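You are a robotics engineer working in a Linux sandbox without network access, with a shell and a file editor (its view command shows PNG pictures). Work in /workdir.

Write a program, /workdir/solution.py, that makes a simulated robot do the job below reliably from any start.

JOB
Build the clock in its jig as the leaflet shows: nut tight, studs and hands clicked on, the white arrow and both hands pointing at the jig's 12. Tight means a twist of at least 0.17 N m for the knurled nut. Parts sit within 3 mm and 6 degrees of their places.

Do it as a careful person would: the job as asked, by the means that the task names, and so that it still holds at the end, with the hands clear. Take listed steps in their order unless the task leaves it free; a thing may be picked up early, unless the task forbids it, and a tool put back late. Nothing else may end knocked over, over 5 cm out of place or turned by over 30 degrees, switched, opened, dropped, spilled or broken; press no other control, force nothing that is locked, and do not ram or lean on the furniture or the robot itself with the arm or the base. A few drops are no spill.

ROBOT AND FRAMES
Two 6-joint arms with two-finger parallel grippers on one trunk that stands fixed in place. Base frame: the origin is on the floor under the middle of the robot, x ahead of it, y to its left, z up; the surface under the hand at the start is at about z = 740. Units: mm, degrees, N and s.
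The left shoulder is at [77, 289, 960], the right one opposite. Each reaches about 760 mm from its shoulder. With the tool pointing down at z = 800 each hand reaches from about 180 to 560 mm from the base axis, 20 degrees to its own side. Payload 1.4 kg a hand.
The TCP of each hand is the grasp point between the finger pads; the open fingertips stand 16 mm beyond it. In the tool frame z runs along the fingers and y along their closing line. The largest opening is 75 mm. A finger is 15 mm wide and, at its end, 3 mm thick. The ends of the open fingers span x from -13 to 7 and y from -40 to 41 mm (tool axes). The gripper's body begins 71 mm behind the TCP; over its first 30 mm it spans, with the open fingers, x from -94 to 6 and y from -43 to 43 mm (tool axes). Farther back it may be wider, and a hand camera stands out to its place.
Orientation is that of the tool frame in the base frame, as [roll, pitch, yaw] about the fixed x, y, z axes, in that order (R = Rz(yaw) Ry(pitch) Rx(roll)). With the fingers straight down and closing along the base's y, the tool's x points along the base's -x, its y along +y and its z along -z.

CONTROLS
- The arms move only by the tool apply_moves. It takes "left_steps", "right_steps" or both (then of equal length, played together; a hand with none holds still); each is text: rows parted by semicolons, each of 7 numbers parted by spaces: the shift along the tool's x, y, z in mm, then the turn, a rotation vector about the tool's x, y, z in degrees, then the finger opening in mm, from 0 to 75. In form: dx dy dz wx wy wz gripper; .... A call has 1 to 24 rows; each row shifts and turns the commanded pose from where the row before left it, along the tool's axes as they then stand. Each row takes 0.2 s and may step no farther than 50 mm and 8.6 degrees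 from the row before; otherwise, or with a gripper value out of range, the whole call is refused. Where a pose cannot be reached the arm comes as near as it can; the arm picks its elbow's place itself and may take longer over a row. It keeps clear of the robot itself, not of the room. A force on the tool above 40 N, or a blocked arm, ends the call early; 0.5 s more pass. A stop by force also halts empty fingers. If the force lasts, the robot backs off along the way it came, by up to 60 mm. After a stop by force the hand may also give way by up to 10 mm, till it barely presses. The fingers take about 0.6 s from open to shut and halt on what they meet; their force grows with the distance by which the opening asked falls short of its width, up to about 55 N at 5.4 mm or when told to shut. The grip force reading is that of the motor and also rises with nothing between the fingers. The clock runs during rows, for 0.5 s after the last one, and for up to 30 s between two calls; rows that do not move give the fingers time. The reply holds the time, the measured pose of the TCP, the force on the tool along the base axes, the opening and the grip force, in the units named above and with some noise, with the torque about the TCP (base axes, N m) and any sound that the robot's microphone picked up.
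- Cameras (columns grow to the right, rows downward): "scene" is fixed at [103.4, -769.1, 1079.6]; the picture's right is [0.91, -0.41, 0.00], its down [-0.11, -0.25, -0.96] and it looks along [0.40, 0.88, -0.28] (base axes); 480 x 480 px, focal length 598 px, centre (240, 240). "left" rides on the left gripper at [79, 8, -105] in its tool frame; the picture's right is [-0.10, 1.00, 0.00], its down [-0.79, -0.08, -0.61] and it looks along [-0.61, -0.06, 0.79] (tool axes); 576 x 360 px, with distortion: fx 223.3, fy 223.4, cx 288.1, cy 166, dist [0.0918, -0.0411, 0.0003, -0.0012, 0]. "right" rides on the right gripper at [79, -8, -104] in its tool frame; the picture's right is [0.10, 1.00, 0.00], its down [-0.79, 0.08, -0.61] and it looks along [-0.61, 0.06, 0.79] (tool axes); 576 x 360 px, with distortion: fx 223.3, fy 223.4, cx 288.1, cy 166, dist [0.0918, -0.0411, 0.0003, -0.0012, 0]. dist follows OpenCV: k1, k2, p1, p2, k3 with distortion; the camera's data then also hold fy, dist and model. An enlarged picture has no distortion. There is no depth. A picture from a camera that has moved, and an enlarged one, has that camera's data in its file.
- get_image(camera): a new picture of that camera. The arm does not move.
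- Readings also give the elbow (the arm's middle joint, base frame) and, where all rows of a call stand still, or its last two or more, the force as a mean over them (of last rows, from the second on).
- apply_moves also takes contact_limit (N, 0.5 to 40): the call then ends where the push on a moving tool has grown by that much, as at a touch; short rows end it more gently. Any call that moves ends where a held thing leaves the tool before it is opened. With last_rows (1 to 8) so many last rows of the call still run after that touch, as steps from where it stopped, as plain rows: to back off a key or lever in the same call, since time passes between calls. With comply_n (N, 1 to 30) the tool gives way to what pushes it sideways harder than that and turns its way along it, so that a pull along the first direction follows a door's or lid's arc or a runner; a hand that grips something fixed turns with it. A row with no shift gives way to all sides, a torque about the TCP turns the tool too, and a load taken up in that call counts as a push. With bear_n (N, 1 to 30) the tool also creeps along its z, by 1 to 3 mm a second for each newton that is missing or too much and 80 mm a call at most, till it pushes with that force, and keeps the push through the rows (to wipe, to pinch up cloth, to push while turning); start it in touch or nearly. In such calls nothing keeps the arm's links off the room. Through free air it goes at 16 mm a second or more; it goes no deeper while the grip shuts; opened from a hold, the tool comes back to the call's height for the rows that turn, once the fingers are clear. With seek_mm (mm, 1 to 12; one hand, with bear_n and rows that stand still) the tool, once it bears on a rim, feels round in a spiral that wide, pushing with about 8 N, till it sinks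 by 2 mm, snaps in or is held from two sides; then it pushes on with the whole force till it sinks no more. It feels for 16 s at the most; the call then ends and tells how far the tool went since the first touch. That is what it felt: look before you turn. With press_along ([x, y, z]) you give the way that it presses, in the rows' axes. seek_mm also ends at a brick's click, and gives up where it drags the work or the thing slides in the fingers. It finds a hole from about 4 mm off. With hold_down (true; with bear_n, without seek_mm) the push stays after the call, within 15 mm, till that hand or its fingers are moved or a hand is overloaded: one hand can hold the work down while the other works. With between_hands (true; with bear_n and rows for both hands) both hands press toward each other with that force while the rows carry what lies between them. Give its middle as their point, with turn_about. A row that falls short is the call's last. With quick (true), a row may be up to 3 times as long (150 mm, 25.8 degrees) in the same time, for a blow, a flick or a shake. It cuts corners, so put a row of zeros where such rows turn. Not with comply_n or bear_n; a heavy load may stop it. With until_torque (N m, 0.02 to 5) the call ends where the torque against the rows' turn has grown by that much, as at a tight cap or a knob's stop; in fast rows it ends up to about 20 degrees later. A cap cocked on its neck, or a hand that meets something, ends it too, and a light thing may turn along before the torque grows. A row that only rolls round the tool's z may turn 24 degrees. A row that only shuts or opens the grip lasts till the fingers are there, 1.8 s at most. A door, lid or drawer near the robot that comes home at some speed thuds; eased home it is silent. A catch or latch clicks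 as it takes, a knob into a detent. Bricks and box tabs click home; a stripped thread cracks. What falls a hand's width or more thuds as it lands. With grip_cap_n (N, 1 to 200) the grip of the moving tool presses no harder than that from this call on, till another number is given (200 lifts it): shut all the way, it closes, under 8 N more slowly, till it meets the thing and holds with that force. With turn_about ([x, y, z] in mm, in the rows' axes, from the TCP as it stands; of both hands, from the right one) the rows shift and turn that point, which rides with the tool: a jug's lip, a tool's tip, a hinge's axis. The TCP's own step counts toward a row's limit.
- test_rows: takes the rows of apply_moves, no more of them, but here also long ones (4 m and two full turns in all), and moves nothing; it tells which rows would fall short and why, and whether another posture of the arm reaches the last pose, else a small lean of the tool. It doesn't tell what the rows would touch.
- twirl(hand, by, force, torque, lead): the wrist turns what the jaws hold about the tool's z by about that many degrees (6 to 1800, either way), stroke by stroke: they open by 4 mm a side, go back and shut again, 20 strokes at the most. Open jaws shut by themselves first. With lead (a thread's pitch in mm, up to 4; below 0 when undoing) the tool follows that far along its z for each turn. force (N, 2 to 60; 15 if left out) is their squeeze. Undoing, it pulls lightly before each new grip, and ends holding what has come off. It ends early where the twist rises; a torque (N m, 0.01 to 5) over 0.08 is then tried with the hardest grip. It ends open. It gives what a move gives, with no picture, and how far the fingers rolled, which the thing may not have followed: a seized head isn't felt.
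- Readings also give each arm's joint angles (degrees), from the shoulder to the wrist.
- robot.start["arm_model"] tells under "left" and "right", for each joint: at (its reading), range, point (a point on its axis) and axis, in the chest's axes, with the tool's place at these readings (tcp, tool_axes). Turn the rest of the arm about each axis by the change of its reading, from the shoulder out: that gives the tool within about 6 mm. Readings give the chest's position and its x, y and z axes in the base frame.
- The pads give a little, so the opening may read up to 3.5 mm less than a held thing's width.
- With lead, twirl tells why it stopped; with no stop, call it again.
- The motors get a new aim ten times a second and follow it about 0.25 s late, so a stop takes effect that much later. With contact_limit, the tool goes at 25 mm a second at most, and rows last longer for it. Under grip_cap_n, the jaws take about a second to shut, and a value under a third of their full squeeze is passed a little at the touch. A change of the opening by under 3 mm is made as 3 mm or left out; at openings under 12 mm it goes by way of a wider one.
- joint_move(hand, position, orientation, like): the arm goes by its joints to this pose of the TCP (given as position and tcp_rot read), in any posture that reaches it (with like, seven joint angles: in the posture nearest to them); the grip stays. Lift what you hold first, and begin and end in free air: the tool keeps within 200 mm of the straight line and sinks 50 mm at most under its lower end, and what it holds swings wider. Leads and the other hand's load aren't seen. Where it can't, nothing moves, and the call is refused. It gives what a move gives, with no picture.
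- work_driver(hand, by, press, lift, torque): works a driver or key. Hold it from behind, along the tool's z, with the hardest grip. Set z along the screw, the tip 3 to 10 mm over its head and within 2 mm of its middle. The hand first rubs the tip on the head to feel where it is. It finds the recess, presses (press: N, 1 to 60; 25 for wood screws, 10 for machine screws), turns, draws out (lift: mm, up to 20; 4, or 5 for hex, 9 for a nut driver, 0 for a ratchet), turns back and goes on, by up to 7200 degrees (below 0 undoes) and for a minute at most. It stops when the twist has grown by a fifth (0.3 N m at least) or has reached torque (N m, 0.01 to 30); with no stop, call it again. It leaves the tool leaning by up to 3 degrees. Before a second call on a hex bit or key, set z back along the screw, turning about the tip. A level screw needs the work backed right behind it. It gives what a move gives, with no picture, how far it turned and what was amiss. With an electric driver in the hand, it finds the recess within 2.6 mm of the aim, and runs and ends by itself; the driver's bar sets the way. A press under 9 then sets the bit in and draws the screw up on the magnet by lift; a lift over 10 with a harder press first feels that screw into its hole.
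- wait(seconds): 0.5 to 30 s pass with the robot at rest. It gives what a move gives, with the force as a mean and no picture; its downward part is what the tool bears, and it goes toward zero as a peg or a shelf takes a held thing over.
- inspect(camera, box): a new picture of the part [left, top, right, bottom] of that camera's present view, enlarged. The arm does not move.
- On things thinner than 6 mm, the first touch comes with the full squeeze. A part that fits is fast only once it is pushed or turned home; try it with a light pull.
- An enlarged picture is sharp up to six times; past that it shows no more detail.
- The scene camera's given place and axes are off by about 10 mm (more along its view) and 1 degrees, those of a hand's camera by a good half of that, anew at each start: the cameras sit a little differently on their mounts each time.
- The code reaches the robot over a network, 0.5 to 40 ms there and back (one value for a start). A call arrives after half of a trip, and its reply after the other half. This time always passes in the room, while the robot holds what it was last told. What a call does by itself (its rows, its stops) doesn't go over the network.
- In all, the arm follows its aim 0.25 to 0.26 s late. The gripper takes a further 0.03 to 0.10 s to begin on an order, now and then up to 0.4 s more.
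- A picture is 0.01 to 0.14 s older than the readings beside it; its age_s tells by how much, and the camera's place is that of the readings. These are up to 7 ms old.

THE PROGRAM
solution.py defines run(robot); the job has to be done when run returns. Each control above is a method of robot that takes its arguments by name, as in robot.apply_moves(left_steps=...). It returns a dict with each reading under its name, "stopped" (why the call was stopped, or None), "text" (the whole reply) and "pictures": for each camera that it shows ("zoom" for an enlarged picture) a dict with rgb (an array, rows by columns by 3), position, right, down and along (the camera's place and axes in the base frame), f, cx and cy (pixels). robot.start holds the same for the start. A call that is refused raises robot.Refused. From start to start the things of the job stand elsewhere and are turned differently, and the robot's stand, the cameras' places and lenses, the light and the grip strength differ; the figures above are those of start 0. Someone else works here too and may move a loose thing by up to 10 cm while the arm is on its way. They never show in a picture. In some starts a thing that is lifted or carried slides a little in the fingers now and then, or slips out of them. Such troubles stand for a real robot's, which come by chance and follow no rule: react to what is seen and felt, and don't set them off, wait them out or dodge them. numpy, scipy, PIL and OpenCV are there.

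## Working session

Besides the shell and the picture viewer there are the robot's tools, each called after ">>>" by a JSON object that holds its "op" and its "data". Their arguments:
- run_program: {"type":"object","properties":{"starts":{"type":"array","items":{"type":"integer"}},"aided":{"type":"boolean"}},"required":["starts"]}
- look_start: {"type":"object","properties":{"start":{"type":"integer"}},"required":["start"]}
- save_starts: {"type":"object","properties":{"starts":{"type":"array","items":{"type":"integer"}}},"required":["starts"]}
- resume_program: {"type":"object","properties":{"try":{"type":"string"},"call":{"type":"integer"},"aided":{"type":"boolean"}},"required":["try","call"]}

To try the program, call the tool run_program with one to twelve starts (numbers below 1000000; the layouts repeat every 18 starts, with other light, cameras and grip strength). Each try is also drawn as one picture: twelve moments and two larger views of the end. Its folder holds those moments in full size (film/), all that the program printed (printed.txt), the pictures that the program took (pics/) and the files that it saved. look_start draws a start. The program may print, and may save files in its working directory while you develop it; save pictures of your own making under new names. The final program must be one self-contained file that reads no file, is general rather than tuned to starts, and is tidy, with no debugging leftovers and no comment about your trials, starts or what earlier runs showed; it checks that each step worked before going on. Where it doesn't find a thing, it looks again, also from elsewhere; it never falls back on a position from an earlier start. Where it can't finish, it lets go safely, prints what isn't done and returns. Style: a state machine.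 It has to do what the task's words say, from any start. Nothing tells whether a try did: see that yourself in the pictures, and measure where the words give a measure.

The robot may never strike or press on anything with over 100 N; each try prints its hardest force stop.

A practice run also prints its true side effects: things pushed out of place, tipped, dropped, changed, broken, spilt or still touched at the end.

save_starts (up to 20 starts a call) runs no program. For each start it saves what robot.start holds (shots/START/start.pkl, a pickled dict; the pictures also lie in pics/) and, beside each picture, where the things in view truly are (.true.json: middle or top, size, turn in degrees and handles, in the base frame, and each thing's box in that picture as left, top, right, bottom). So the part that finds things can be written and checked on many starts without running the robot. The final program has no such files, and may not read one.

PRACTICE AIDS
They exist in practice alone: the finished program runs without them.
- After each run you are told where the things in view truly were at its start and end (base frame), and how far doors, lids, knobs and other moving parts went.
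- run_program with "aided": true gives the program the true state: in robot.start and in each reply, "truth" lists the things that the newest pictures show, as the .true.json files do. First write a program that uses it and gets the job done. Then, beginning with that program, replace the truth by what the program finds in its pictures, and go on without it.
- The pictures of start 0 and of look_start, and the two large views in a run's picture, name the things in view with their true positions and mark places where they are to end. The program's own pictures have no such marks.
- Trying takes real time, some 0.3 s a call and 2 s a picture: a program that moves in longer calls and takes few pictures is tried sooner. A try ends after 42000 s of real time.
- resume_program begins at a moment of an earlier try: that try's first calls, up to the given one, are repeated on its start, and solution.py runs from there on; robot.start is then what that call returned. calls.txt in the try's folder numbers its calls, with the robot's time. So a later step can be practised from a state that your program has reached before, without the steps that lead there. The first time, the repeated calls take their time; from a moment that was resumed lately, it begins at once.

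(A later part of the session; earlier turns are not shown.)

>>> {"op": "run_program", "data": {"starts": [66,67,68,69,70,71,72,73,74,75,76,77]}}

```text
start 66: the program ran to its end; ended at 2906 s after 1873 calls; force stops 0; side effects: none; picture: runs/070_start66/film.png
truly, at the start (base frame, mm): clock jig middle [522.0, 189.0, 764.0], turned -19.0 degrees; clock movement middle [623.0, -180.0, 772.0], turned 102.0 degrees; rubber gasket middle [403.0, -210.0, 759.0], turned -90.0 degrees; poured clock face middle [426.0, 534.0, 782.0], turned -63.0 degrees; brass washer middle [338.0, -210.0, 758.0], turned -90.0 degrees; knurled nut middle [504.0, -86.0, 754.0], turned 149.0 degrees; quarter stud middle [281.0, -12.0, 748.0], turned -104.0 degrees; hour stud middle [365.0, -66.0, 759.0], turned -90.0 degrees; hour stud middle [438.0, -115.0, 755.0], turned -65.0 degrees; quarter stud middle [262.0, -188.0, 748.0], turned -66.0 degrees; hour stud middle [407.0, 31.0, 746.0], turned 129.0 degrees; hour stud middle [321.0, -66.0, 759.0], turned -90.0 degrees; quarter stud middle [365.0, -110.0, 759.0], turned -90.0 degrees; hour stud middle [409.0, -154.0, 759.0], turned -90.0 degrees; hour stud middle [379.0, 8.0, 755.0], turned 14.0 degrees; quarter stud middle [409.0, -66.0, 759.0], turned -90.0 degrees
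truly, at the end (base frame, mm): clock jig middle [522.0, 189.0, 764.0], turned -19.0 degrees; rubber gasket middle [519.0, 180.0, 780.0], turned -16.0 degrees; poured clock face middle [519.0, 180.0, 785.0], turned -19.0 degrees; brass washer middle [519.0, 180.0, 789.0], turned 133.0 degrees; knurled nut middle [519.0, 180.0, 795.0], turned 157.0 degrees; quarter stud middle [491.0, 101.0, 790.0], turned -76.0 degrees; hour stud middle [437.0, 165.0, 790.0], turned -63.0 degrees; hour stud middle [535.0, 98.0, 790.0], turned -123.0 degrees; quarter stud middle [598.0, 153.0, 790.0], turned -50.0 degrees; hour stud middle [583.0, 235.0, 790.0], turned -87.0 degrees; hour stud middle [455.0, 126.0, 790.0], turned -59.0 degrees; quarter stud middle [440.0, 208.0, 790.0], turned -52.0 degrees; hour stud middle [602.0, 196.0, 790.0], turned -44.0 degrees; hour stud middle [465.0, 244.0, 790.0], turned 70.0 degrees; quarter stud middle [547.0, 260.0, 790.0], turned -94.0 degrees; hour stud middle [504.0, 263.0, 790.0], turned -66.0 degrees

start 67: the program ran to its end; ended at 2387 s after 1417 calls; force stops 1, the hardest at 55 N; side effects: none; picture: runs/070_start67/film.png
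truly, at the start (base frame, mm): clock jig middle [419.0, 174.0, 764.0], turned 176.0 degrees; clock movement middle [411.0, -9.0, 773.0], turned -158.0 degrees; rubber gasket middle [303.0, -260.0, 759.0], turned -90.0 degrees; poured clock face middle [359.0, 504.0, 782.0], turned -75.0 degrees; brass washer middle [238.0, -260.0, 758.0], turned -90.0 degrees; knurled nut middle [426.0, -143.0, 754.0], turned 20.0 degrees; quarter stud middle [173.0, -74.0, 748.0], turned 154.0 degrees; hour stud middle [265.0, -116.0, 759.0], turned -90.0 degrees; hour stud middle [360.0, -162.0, 755.0], turned -13.0 degrees; quarter stud middle [167.0, -232.0, 748.0], turned 111.0 degrees; hour stud middle [315.0, -2.0, 746.0], turned -114.0 degrees; hour stud middle [221.0, -116.0, 759.0], turned -90.0 degrees; quarter stud middle [265.0, -160.0, 759.0], turned -90.0 degrees; hour stud middle [309.0, -204.0, 759.0], turned -90.0 degrees; hour stud middle [235.0, 65.0, 746.0], turned 4.0 degrees; quarter stud middle [333.0, -112.0, 757.0], turned 80.0 degrees
truly, at the end (base frame, mm): clock jig middle [419.0, 174.0, 764.0], turned 176.0 degrees; clock movement middle [419.0, 177.0, 790.0], turned 176.0 degrees; rubber gasket middle [419.0, 185.0, 780.0], turned -32.0 degrees; poured clock face middle [420.0, 185.0, 785.0], turned 177.0 degrees; brass washer middle [419.0, 185.0, 789.0], turned -41.0 degrees; knurled nut middle [419.0, 185.0, 795.0], turned 43.0 degrees; quarter stud middle [336.0, 189.0, 790.0], turned 132.0 degrees; hour stud middle [349.0, 230.0, 790.0], turned -42.0 degrees; hour stud middle [345.0, 146.0, 790.0], turned -164.0 degrees; quarter stud middle [416.0, 101.0, 790.0], turned -83.0 degrees; hour stud middle [465.0, 256.0, 790.0], turned 155.0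 degrees; hour stud middle [458.0, 110.0, 790.0], turned -26.0 degrees; quarter stud middle [504.0, 181.0, 790.0], turned -82.0 degrees; hour stud middle [375.0, 114.0, 790.0], turned -27.0 degrees; hour stud middle [381.0, 260.0, 790.0], turned 58.0 degrees; quarter stud middle [423.0, 269.0, 790.0], turned 128.0 degrees

start 68: the program ran to its end; ended at 2215 s after 1356 calls; force stops 0; side effects: none; picture: runs/070_start68/film.png
truly, at the start (base frame, mm): clock jig middle [517.0, 330.0, 764.0], turned 179.0 degrees; clock movement middle [645.0, 42.0, 777.0], turned -175.0 degrees; rubber gasket middle [450.0, -117.0, 759.0], turned -92.0 degrees; poured clock face middle [507.0, 616.0, 782.0], turned -70.0 degrees; brass washer middle [385.0, -114.0, 758.0], turned -92.0 degrees; knurled nut middle [582.0, -7.0, 754.0], turned -107.0 degrees; quarter stud middle [356.0, 127.0, 748.0], turned 5.0 degrees; hour stud middle [418.0, 29.0, 759.0], turned -92.0 degrees; hour stud middle [490.0, -34.0, 755.0], turned -39.0 degrees; quarter stud middle [311.0, -65.0, 748.0], turned 23.0 degrees; hour stud middle [486.0, 143.0, 746.0], turned -137.0 degrees; hour stud middle [313.0, 166.0, 746.0], turned -155.0 degrees; quarter stud middle [416.0, -15.0, 759.0], turned -92.0 degrees; hour stud middle [458.0, -61.0, 759.0], turned -92.0 degrees; hour stud middle [378.0, 221.0, 746.0], turned 72.0 degrees; quarter stud middle [492.0, 21.0, 757.0], turned 53.0 degrees
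truly, at the end (base frame, mm): clock jig middle [516.0, 330.0, 764.0], turned 179.0 degrees; clock movement middle [516.0, 333.0, 790.0], turned 179.0 degrees; rubber gasket middle [516.0, 340.0, 780.0], turned -61.0 degrees; poured clock face middle [516.0, 341.0, 785.0], turned 178.0 degrees; brass washer middle [517.0, 340.0, 789.0], turned -48.0 degrees; knurled nut middle [516.0, 341.0, 795.0], turned -77.0 degrees; quarter stud middle [600.0, 339.0, 790.0], turned 33.0 degrees; hour stud middle [445.0, 386.0, 790.0], turned -45.0 degrees; hour stud middle [556.0, 267.0, 790.0], turned -124.0 degrees; quarter stud middle [513.0, 257.0, 790.0], turned -28.0 degrees; hour stud middle [590.0, 381.0, 790.0], turned -167.0 degrees; hour stud middle [587.0, 297.0, 790.0], turned -40.0 degrees; quarter stud middle [432.0, 344.0, 790.0], turned -43.0 degrees; hour stud middle [560.0, 413.0, 790.0], turned -42.0 degrees; hour stud middle [472.0, 270.0, 790.0], turned -83.0 degrees; quarter stud middle [519.0, 425.0, 790.0], turned 102.0 degrees

start 69: the program ran to its end; ended at 2191 s after 1385 calls; force stops 0; side effects: none; picture: runs/070_start69/film.png
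truly, at the start (base frame, mm): clock jig middle [468.0, 290.0, 764.0], turned -90.0 degrees; clock movement middle [284.0, 325.0, 768.0], turned -142.0 degrees; rubber gasket middle [359.0, -106.0, 759.0], turned -92.0 degrees; poured clock face middle [441.0, 564.0, 782.0], turned -72.0 degrees; brass washer middle [294.0, -104.0, 758.0], turned -92.0 degrees; knurled nut middle [477.0, -19.0, 754.0], turned 39.0 degrees; quarter stud middle [259.0, 145.0, 748.0], turned -82.0 degrees; hour stud middle [326.0, 39.0, 759.0], turned -92.0 degrees; hour stud middle [422.0, -12.0, 755.0], turned 71.0 degrees; quarter stud middle [279.0, -48.0, 759.0], turned -92.0 degrees; hour stud middle [366.0, 122.0, 746.0], turned 9.0 degrees; hour stud middle [244.0, 26.0, 746.0], turned -171.0 degrees; quarter stud middle [324.0, -5.0, 759.0], turned -92.0 degrees; hour stud middle [392.0, -46.0, 755.0], turned 110.0 degrees; hour stud middle [287.0, 216.0, 746.0], turned 29.0 degrees; quarter stud middle [370.0, 37.0, 759.0], turned -92.0 degrees
truly, at the end (base frame, mm): clock jig middle [468.0, 290.0, 764.0], turned -90.0 degrees; clock movement middle [465.0, 291.0, 790.0], turned -90.0 degrees; rubber gasket middle [457.0, 290.0, 780.0], turned -54.0 degrees; poured clock face middle [458.0, 291.0, 785.0], turned -87.0 degrees; brass washer middle [457.0, 290.0, 789.0], turned 80.0 degrees; knurled nut middle [457.0, 291.0, 795.0], turned 72.0 degrees; quarter stud middle [542.0, 295.0, 790.0], turned -8.0 degrees; hour stud middle [383.0, 329.0, 790.0], turned -52.0 degrees; hour stud middle [504.0, 221.0, 790.0], turned -113.0 degrees; quarter stud middle [462.0, 207.0, 790.0], turned -38.0 degrees; hour stud middle [387.0, 246.0, 790.0], turned 169.0 degrees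; hour stud middle [496.0, 366.0, 790.0], turned -160.0 degrees; quarter stud middle [374.0, 287.0, 790.0], turned -48.0 degrees; hour stud middle [533.0, 253.0, 790.0], turned -29.0 degrees; hour stud middle [412.0, 362.0, 790.0], turned 64.0 degrees; quarter stud middle [454.0, 375.0, 790.0], turned -35.0 degrees

start 70: the program ran to its end; ended at 2355 s after 1421 calls; force stops 0; side effects: none; picture: runs/070_start70/film.png
truly, at the start (base frame, mm): clock jig middle [471.0, 57.0, 764.0], turned 180.0 degrees; clock movement middle [358.0, -423.0, 768.0], turned -74.0 degrees; rubber gasket middle [403.0, -310.0, 759.0], turned -90.0 degrees; poured clock face middle [456.0, 415.0, 782.0], turned -55.0 degrees; brass washer middle [338.0, -310.0, 758.0], turned -90.0 degrees; knurled nut middle [573.0, -209.0, 754.0], turned 103.0 degrees; quarter stud middle [306.0, -41.0, 748.0], turned -27.0 degrees; hour stud middle [365.0, -166.0, 759.0], turned -90.0 degrees; hour stud middle [409.0, -210.0, 759.0], turned -90.0 degrees; quarter stud middle [264.0, -233.0, 748.0], turned -67.0 degrees; hour stud middle [434.0, -91.0, 755.0], turned 141.0 degrees; hour stud middle [278.0, -122.0, 746.0], turned 166.0 degrees; quarter stud middle [365.0, -210.0, 759.0], turned -90.0 degrees; hour stud middle [409.0, -254.0, 759.0], turned -90.0 degrees; hour stud middle [316.0, 116.0, 746.0], turned -145.0 degrees; quarter stud middle [409.0, -166.0, 759.0], turned -90.0 degrees
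truly, at the end (base frame, mm): clock jig middle [471.0, 57.0, 764.0], turned -180.0 degrees; clock movement middle [471.0, 59.0, 790.0], turned -180.0 degrees; rubber gasket middle [471.0, 67.0, 780.0], turned -68.0 degrees; poured clock face middle [471.0, 67.0, 785.0], turned -179.0 degrees; brass washer middle [471.0, 67.0, 789.0], turned 8.0 degrees; knurled nut middle [471.0, 67.0, 795.0], turned 124.0 degrees; quarter stud middle [387.0, 66.0, 790.0], turned -6.0 degrees; hour stud middle [543.0, 110.0, 790.0], turned -49.0 degrees; hour stud middle [399.0, 24.0, 790.0], turned -58.0 degrees; quarter stud middle [473.0, -17.0, 790.0], turned -94.0 degrees; hour stud middle [545.0, 26.0, 790.0], turned 123.0 degrees; hour stud middle [512.0, 141.0, 790.0], turned -34.0 degrees; quarter stud middle [555.0, 69.0, 790.0], turned -61.0 degrees; hour stud middle [430.0, -6.0, 790.0], turned -58.0 degrees; hour stud middle [514.0, -5.0, 790.0], turned -127.0 degrees; quarter stud middle [470.0, 151.0, 790.0], turned -61.0 degrees

start 71: the program ran to its end; ended at 2572 s after 1596 calls; force stops 0; side effects: none; picture: runs/070_start71/film.png
truly, at the start (base frame, mm): clock jig middle [568.0, 190.0, 764.0], turned -90.0 degrees; clock movement middle [378.0, 159.0, 768.0], turned 141.0 degrees; rubber gasket middle [453.0, -210.0, 759.0], turned -90.0 degrees; poured clock face middle [524.0, 526.0, 782.0], turned -44.0 degrees; brass washer middle [388.0, -210.0, 758.0], turned -90.0 degrees; knurled nut middle [633.0, -100.0, 754.0], turned 20.0 degrees; quarter stud middle [310.0, -45.0, 748.0], turned 167.0 degrees; hour stud middle [415.0, -66.0, 759.0], turned -90.0 degrees; hour stud middle [459.0, -110.0, 759.0], turned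 -90.0 degrees; quarter stud middle [330.0, -159.0, 748.0], turned 97.0 degrees; hour stud middle [480.0, 50.0, 746.0], turned -120.0 degrees; hour stud middle [371.0, -66.0, 759.0], turned -90.0 degrees; quarter stud middle [415.0, -110.0, 759.0], turned -90.0 degrees; hour stud middle [485.0, -155.0, 757.0], turned -90.0 degrees; hour stud middle [436.0, 51.0, 746.0], turned 96.0 degrees; quarter stud middle [495.0, -70.0, 757.0], turned 4.0 degrees
truly, at the end (base frame, mm): clock jig middle [568.0, 190.0, 764.0], turned -90.0 degrees; clock movement middle [565.0, 191.0, 790.0], turned -90.0 degrees; rubber gasket middle [557.0, 191.0, 780.0], turned -21.0 degrees; poured clock face middle [557.0, 191.0, 785.0], turned -89.0 degrees; brass washer middle [557.0, 191.0, 789.0], turned -67.0 degrees; knurled nut middle [557.0, 191.0, 795.0], turned -11.0 degrees; quarter stud middle [473.0, 189.0, 790.0], turned -149.0 degrees; hour stud middle [517.0, 118.0, 790.0], turned -66.0 degrees; hour stud middle [485.0, 148.0, 790.0], turned -65.0 degrees; quarter stud middle [641.0, 193.0, 790.0], turned 145.0 degrees; hour stud middle [629.0, 235.0, 790.0], turned 139.0 degrees; hour stud middle [513.0, 263.0, 790.0], turned -45.0 degrees; quarter stud middle [559.0, 107.0, 790.0], turned -61.0 degrees; hour stud middle [631.0, 151.0, 790.0], turned -175.0 degrees; hour stud middle [601.0, 120.0, 790.0], turned -104.0 degrees; quarter stud middle [555.0, 275.0, 790.0], turned 46.0 degrees

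start 72: the program ran to its end; ended at 2643 s after 1554 calls; force stops 1, the hardest at 40 N; side effects: none; picture: runs/070_start72/film.png
truly, at the start (base frame, mm): clock jig middle [518.0, 140.0, 764.0], turned -90.0 degrees; clock movement middle [444.0, -337.0, 772.0], turned 74.0 degrees; rubber gasket middle [413.0, -263.0, 759.0], turned -90.0 degrees; poured clock face middle [497.0, 480.0, 782.0], turned -72.0 degrees; brass washer middle [348.0, -262.0, 758.0], turned -90.0 degrees; knurled nut middle [593.0, -168.0, 754.0], turned 44.0 degrees; quarter stud middle [289.0, -68.0, 748.0], turned 93.0 degrees; hour stud middle [377.0, -119.0, 759.0], turned -90.0 degrees; hour stud middle [420.0, -163.0, 759.0], turned -90.0 degrees; quarter stud middle [273.0, -215.0, 748.0], turned -90.0 degrees; hour stud middle [405.0, 12.0, 746.0], turned -23.0 degrees; hour stud middle [281.0, -110.0, 746.0], turned -115.0 degrees; quarter stud middle [376.0, -163.0, 759.0], turned -90.0 degrees; hour stud middle [457.0, -185.0, 755.0], turned -107.0 degrees; hour stud middle [398.0, -35.0, 748.0], turned 133.0 degrees; quarter stud middle [453.0, -126.0, 757.0], turned -123.0 degrees
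truly, at the end (base frame, mm): clock jig middle [518.0, 140.0, 764.0], turned -90.0 degrees; clock movement middle [515.0, 141.0, 790.0], turned -90.0 degrees; rubber gasket middle [508.0, 141.0, 780.0], turned -27.0 degrees; poured clock face middle [508.0, 141.0, 785.0], turned -89.0 degrees; brass washer middle [507.0, 141.0, 789.0], turned -17.0 degrees; knurled nut middle [507.0, 141.0, 795.0], turned 74.0 degrees; quarter stud middle [424.0, 140.0, 790.0], turned -82.0 degrees; hour stud middle [436.0, 98.0, 790.0], turned -62.0 degrees; hour stud middle [435.0, 182.0, 790.0], turned -61.0 degrees; quarter stud middle [592.0, 142.0, 790.0], turned -172.0 degrees; hour stud middle [580.0, 184.0, 790.0], turned 65.0 degrees; hour stud middle [465.0, 213.0, 790.0], turned 94.0 degrees; quarter stud middle [509.0, 57.0, 790.0], turned -58.0 degrees; hour stud middle [551.0, 69.0, 790.0], turned 103.0 degrees; hour stud middle [581.0, 100.0, 790.0], turned -121.0 degrees; quarter stud middle [507.0, 225.0, 790.0], turned -84.0 degrees

start 73: the program ran to its end; ended at 1933 s after 1251 calls; force stops 0; side effects: none; picture: runs/070_start73/film.png
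truly, at the start (base frame, mm): clock jig middle [468.0, 240.0, 764.0], turned -90.0 degrees; clock movement middle [483.0, -4.0, 777.0], turned 82.0 degrees; rubber gasket middle [339.0, -152.0, 759.0], turned -93.0 degrees; poured clock face middle [382.0, 568.0, 782.0], turned -63.0 degrees; brass washer middle [274.0, -149.0, 758.0], turned -93.0 degrees; knurled nut middle [494.0, -60.0, 754.0], turned -93.0 degrees; quarter stud middle [225.0, 30.0, 748.0], turned -152.0 degrees; hour stud middle [308.0, -7.0, 759.0], turned -93.0 degrees; hour stud middle [377.0, -73.0, 755.0], turned -114.0 degrees; quarter stud middle [260.0, -92.0, 759.0], turned -93.0 degrees; hour stud middle [406.0, 101.0, 746.0], turned 48.0 degrees; hour stud middle [264.0, -5.0, 759.0], turned -93.0 degrees; quarter stud middle [306.0, -51.0, 759.0], turned -93.0 degrees; hour stud middle [348.0, -97.0, 759.0], turned -93.0 degrees; hour stud middle [265.0, 215.0, 746.0], turned -177.0 degrees; quarter stud middle [386.0, -25.0, 757.0], turned -42.0 degrees
truly, at the end (base frame, mm): clock jig middle [468.0, 240.0, 764.0], turned -90.0 degrees; clock movement middle [465.0, 240.0, 790.0], turned -90.0 degrees; rubber gasket middle [458.0, 240.0, 780.0], turned -66.0 degrees; poured clock face middle [457.0, 241.0, 785.0], turned -90.0 degrees; brass washer middle [457.0, 241.0, 789.0], turned 68.0 degrees; knurled nut middle [457.0, 240.0, 795.0], turned -77.0 degrees; quarter stud middle [541.0, 241.0, 790.0], turned -64.0 degrees; hour stud middle [499.0, 314.0, 790.0], turned -44.0 degrees; hour stud middle [530.0, 199.0, 790.0], turned -67.0 degrees; quarter stud middle [457.0, 325.0, 790.0], turned -17.0 degrees; hour stud middle [415.0, 169.0, 790.0], turned -128.0 degrees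; hour stud middle [384.0, 283.0, 790.0], turned -21.0 degrees; quarter stud middle [457.0, 157.0, 790.0], turned -52.0 degrees; hour stud middle [499.0, 169.0, 790.0], turned -59.0 degrees; hour stud middle [384.0, 199.0, 790.0], turned -111.0 degrees; quarter stud middle [373.0, 241.0, 790.0], turned -5.0 degrees

start 74: the program ran to its end; ended at 2831 s after 1686 calls; force stops 1, the hardest at 79 N; side effects: none; picture: runs/070_start74/film.png
truly, at the start (base frame, mm): clock jig middle [618.0, 190.0, 764.0], turned -90.0 degrees; clock movement middle [643.0, -68.0, 777.0], turned 95.0 degrees; rubber gasket middle [501.0, -222.0, 759.0], turned -89.0 degrees; poured clock face middle [565.0, 448.0, 782.0], turned -63.0 degrees; brass washer middle [436.0, -224.0, 758.0], turned -89.0 degrees; knurled nut middle [618.0, -127.0, 754.0], turned -92.0 degrees; quarter stud middle [384.0, 54.0, 748.0], turned 173.0 degrees; hour stud middle [460.0, -79.0, 759.0], turned -89.0 degrees; hour stud middle [541.0, -120.0, 755.0], turned -26.0 degrees; quarter stud middle [376.0, -180.0, 748.0], turned 94.0 degrees; hour stud middle [577.0, 53.0, 746.0], turned 90.0 degrees; hour stud middle [378.0, -85.0, 746.0], turned 168.0 degrees; quarter stud middle [461.0, -123.0, 759.0], turned -89.0 degrees; hour stud middle [506.0, -166.0, 759.0], turned -89.0 degrees; hour stud middle [532.0, 40.0, 746.0], turned 98.0 degrees; quarter stud middle [504.0, -78.0, 759.0], turned -89.0 degrees
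truly, at the end (base frame, mm): clock jig middle [618.0, 190.0, 764.0], turned -90.0 degrees; clock movement middle [615.0, 191.0, 790.0], turned -90.0 degrees; rubber gasket middle [608.0, 191.0, 780.0], turned -42.0 degrees; poured clock face middle [607.0, 191.0, 785.0], turned -89.0 degrees; brass washer middle [607.0, 190.0, 789.0], turned -63.0 degrees; knurled nut middle [607.0, 191.0, 795.0], turned -119.0 degrees; quarter stud middle [523.0, 189.0, 790.0], turned -155.0 degrees; hour stud middle [566.0, 117.0, 790.0], turned -73.0 degrees; hour stud middle [563.0, 263.0, 790.0], turned -101.0 degrees; quarter stud middle [691.0, 192.0, 790.0], turned -108.0 degrees; hour stud middle [577.0, 53.0, 746.0], turned 90.0 degrees; hour stud middle [545.0, 230.0, 794.0], turned 40.0 degrees; quarter stud middle [608.0, 107.0, 790.0], turned -59.0 degrees; hour stud middle [535.0, 148.0, 790.0], turned -59.0 degrees; hour stud middle [532.0, 40.0, 746.0], turned 98.0 degrees; quarter stud middle [605.0, 275.0, 790.0], turned -47.0 degrees

start 75: the program ran to its end; ended at 2512 s after 1528 calls; force stops 0; side effects: none; picture: runs/070_start75/film.png
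truly, at the start (base frame, mm): clock jig middle [502.0, 118.0, 764.0], turned 83.0 degrees; clock movement middle [532.0, -77.0, 775.0], turned -104.0 degrees; rubber gasket middle [403.0, -310.0, 759.0], turned -90.0 degrees; poured clock face middle [452.0, 440.0, 782.0], turned -78.0 degrees; brass washer middle [338.0, -310.0, 758.0], turned -90.0 degrees; knurled nut middle [558.0, -238.0, 754.0], turned 44.0 degrees; quarter stud middle [267.0, -135.0, 748.0], turned 123.0 degrees; hour stud middle [365.0, -166.0, 759.0], turned -90.0 degrees; hour stud middle [462.0, -220.0, 755.0], turned 136.0 degrees; quarter stud middle [263.0, -262.0, 748.0], turned 178.0 degrees; hour stud middle [399.0, -19.0, 746.0], turned -95.0 degrees; hour stud middle [321.0, -166.0, 759.0], turned -90.0 degrees; quarter stud middle [365.0, -210.0, 759.0], turned -90.0 degrees; hour stud middle [438.0, -264.0, 755.0], turned 23.0 degrees; hour stud middle [330.0, 42.0, 746.0], turned -173.0 degrees; quarter stud middle [435.0, -161.0, 757.0], turned -175.0 degrees
truly, at the end (base frame, mm): clock jig middle [502.0, 118.0, 764.0], turned 82.0 degrees; clock movement middle [503.0, 119.0, 790.0], turned 83.0 degrees; rubber gasket middle [512.0, 117.0, 780.0], turned -25.0 degrees; poured clock face middle [512.0, 118.0, 785.0], turned 84.0 degrees; brass washer middle [511.0, 118.0, 789.0], turned -6.0 degrees; knurled nut middle [511.0, 118.0, 795.0], turned 65.0 degrees; quarter stud middle [521.0, 201.0, 790.0], turned 176.0 degrees; hour stud middle [435.0, 84.0, 790.0], turned -74.0 degrees; hour stud middle [561.0, 186.0, 790.0], turned -94.0 degrees; quarter stud middle [429.0, 126.0, 790.0], turned 162.0 degrees; hour stud middle [589.0, 152.0, 790.0], turned 129.0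 degrees; hour stud middle [444.0, 167.0, 790.0], turned -46.0 degrees; quarter stud middle [596.0, 109.0, 790.0], turned -55.0 degrees; hour stud middle [580.0, 68.0, 790.0], turned -164.0 degrees; hour stud middle [478.0, 194.0, 790.0], turned 64.0 degrees; quarter stud middle [503.0, 34.0, 790.0], turned -160.0 degrees

start 76: the program ran to its end; ended at 2415 s after 1472 calls; force stops 0; side effects: none; picture: runs/070_start76/film.png
truly, at the start (base frame, mm): clock jig middle [416.0, 202.0, 764.0], turned 103.0 degrees; clock movement middle [423.0, -307.0, 768.0], turned 62.0 degrees; rubber gasket middle [353.0, -210.0, 759.0], turned -90.0 degrees; poured clock face middle [411.0, 512.0, 782.0], turned -64.0 degrees; brass washer middle [288.0, -210.0, 758.0], turned -90.0 degrees; knurled nut middle [471.0, -123.0, 754.0], turned 25.0 degrees; quarter stud middle [260.0, 39.0, 748.0], turned 84.0 degrees; hour stud middle [315.0, -66.0, 759.0], turned -90.0 degrees; hour stud middle [401.0, -136.0, 755.0], turned 83.0 degrees; quarter stud middle [271.0, -154.0, 759.0], turned -90.0 degrees; hour stud middle [361.0, 41.0, 746.0], turned -86.0 degrees; hour stud middle [224.0, -24.0, 746.0], turned 43.0 degrees; quarter stud middle [315.0, -110.0, 759.0], turned -90.0 degrees; hour stud middle [359.0, -154.0, 759.0], turned -90.0 degrees; hour stud middle [314.0, 10.0, 755.0], turned 50.0 degrees; quarter stud middle [390.0, -82.0, 757.0], turned 50.0 degrees
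truly, at the end (base frame, mm): clock jig middle [416.0, 202.0, 764.0], turned 103.0 degrees; clock movement middle [417.0, 202.0, 790.0], turned 103.0 degrees; rubber gasket middle [425.0, 204.0, 780.0], turned -53.0 degrees; poured clock face middle [426.0, 204.0, 785.0], turned 105.0 degrees; brass washer middle [425.0, 204.0, 789.0], turned -22.0 degrees; knurled nut middle [425.0, 204.0, 795.0], turned 39.0 degrees; quarter stud middle [447.0, 123.0, 790.0], turned 128.0 degrees; hour stud middle [345.0, 226.0, 790.0], turned -45.0 degrees; hour stud middle [485.0, 144.0, 790.0], turned 117.0 degrees; quarter stud middle [405.0, 285.0, 790.0], turned -33.0 degrees; hour stud middle [486.0, 263.0, 790.0], turned 161.0 degrees; hour stud middle [366.0, 145.0, 790.0], turned 61.0 degrees; quarter stud middle [507.0, 225.0, 790.0], turned -45.0 degrees; hour stud middle [507.0, 182.0, 790.0], turned -37.0 degrees; hour stud middle [404.0, 123.0, 790.0], turned -69.0 degrees; quarter stud middle [345.0, 183.0, 790.0], turned 75.0 degrees

start 77: the program ran to its end; ended at 3008 s after 1767 calls; force stops 0; side effects: none; picture: runs/070_start77/film.png
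truly, at the start (base frame, mm): clock jig middle [618.0, 190.0, 764.0], turned -90.0 degrees; clock movement middle [541.0, -349.0, 768.0], turned 165.0 degrees; rubber gasket middle [503.0, -210.0, 759.0], turned -90.0 degrees; poured clock face middle [544.0, 514.0, 782.0], turned -55.0 degrees; brass washer middle [438.0, -210.0, 758.0], turned -90.0 degrees; knurled nut middle [621.0, -121.0, 754.0], turned -31.0 degrees; quarter stud middle [370.0, -28.0, 748.0], turned -65.0 degrees; hour stud middle [465.0, -66.0, 759.0], turned -90.0 degrees; hour stud middle [544.0, -122.0, 755.0], turned -175.0 degrees; quarter stud middle [378.0, -169.0, 748.0], turned 176.0 degrees; hour stud middle [446.0, 108.0, 746.0], turned -171.0 degrees; hour stud middle [362.0, -67.0, 746.0], turned -92.0 degrees; quarter stud middle [465.0, -110.0, 759.0], turned -90.0 degrees; hour stud middle [509.0, -154.0, 759.0], turned -90.0 degrees; hour stud middle [482.0, 52.0, 746.0], turned -68.0 degrees; quarter stud middle [509.0, -66.0, 759.0], turned -90.0 degrees
truly, at the end (base frame, mm): clock jig middle [618.0, 190.0, 764.0], turned -90.0 degrees; clock movement middle [615.0, 191.0, 790.0], turned -90.0 degrees; rubber gasket middle [608.0, 191.0, 780.0], turned -44.0 degrees; poured clock face middle [607.0, 191.0, 785.0], turned -90.0 degrees; brass washer middle [607.0, 191.0, 789.0], turned -66.0 degrees; knurled nut middle [607.0, 191.0, 795.0], turned -22.0 degrees; quarter stud middle [691.0, 191.0, 790.0], turned -50.0 degrees; hour stud middle [565.0, 118.0, 790.0], turned -77.0 degrees; hour stud middle [680.0, 149.0, 790.0], turned 87.0 degrees; quarter stud middle [523.0, 190.0, 790.0], turned -145.0 degrees; hour stud middle [680.0, 233.0, 790.0], turned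 132.0 degrees; hour stud middle [534.0, 233.0, 790.0], turned 137.0 degrees; quarter stud middle [607.0, 275.0, 790.0], turned -49.0 degrees; hour stud middle [565.0, 263.0, 790.0], turned -33.0 degrees; hour stud middle [534.0, 149.0, 790.0], turned 148.0 degrees; quarter stud middle [607.0, 107.0, 790.0], turned -68.0 degrees
```

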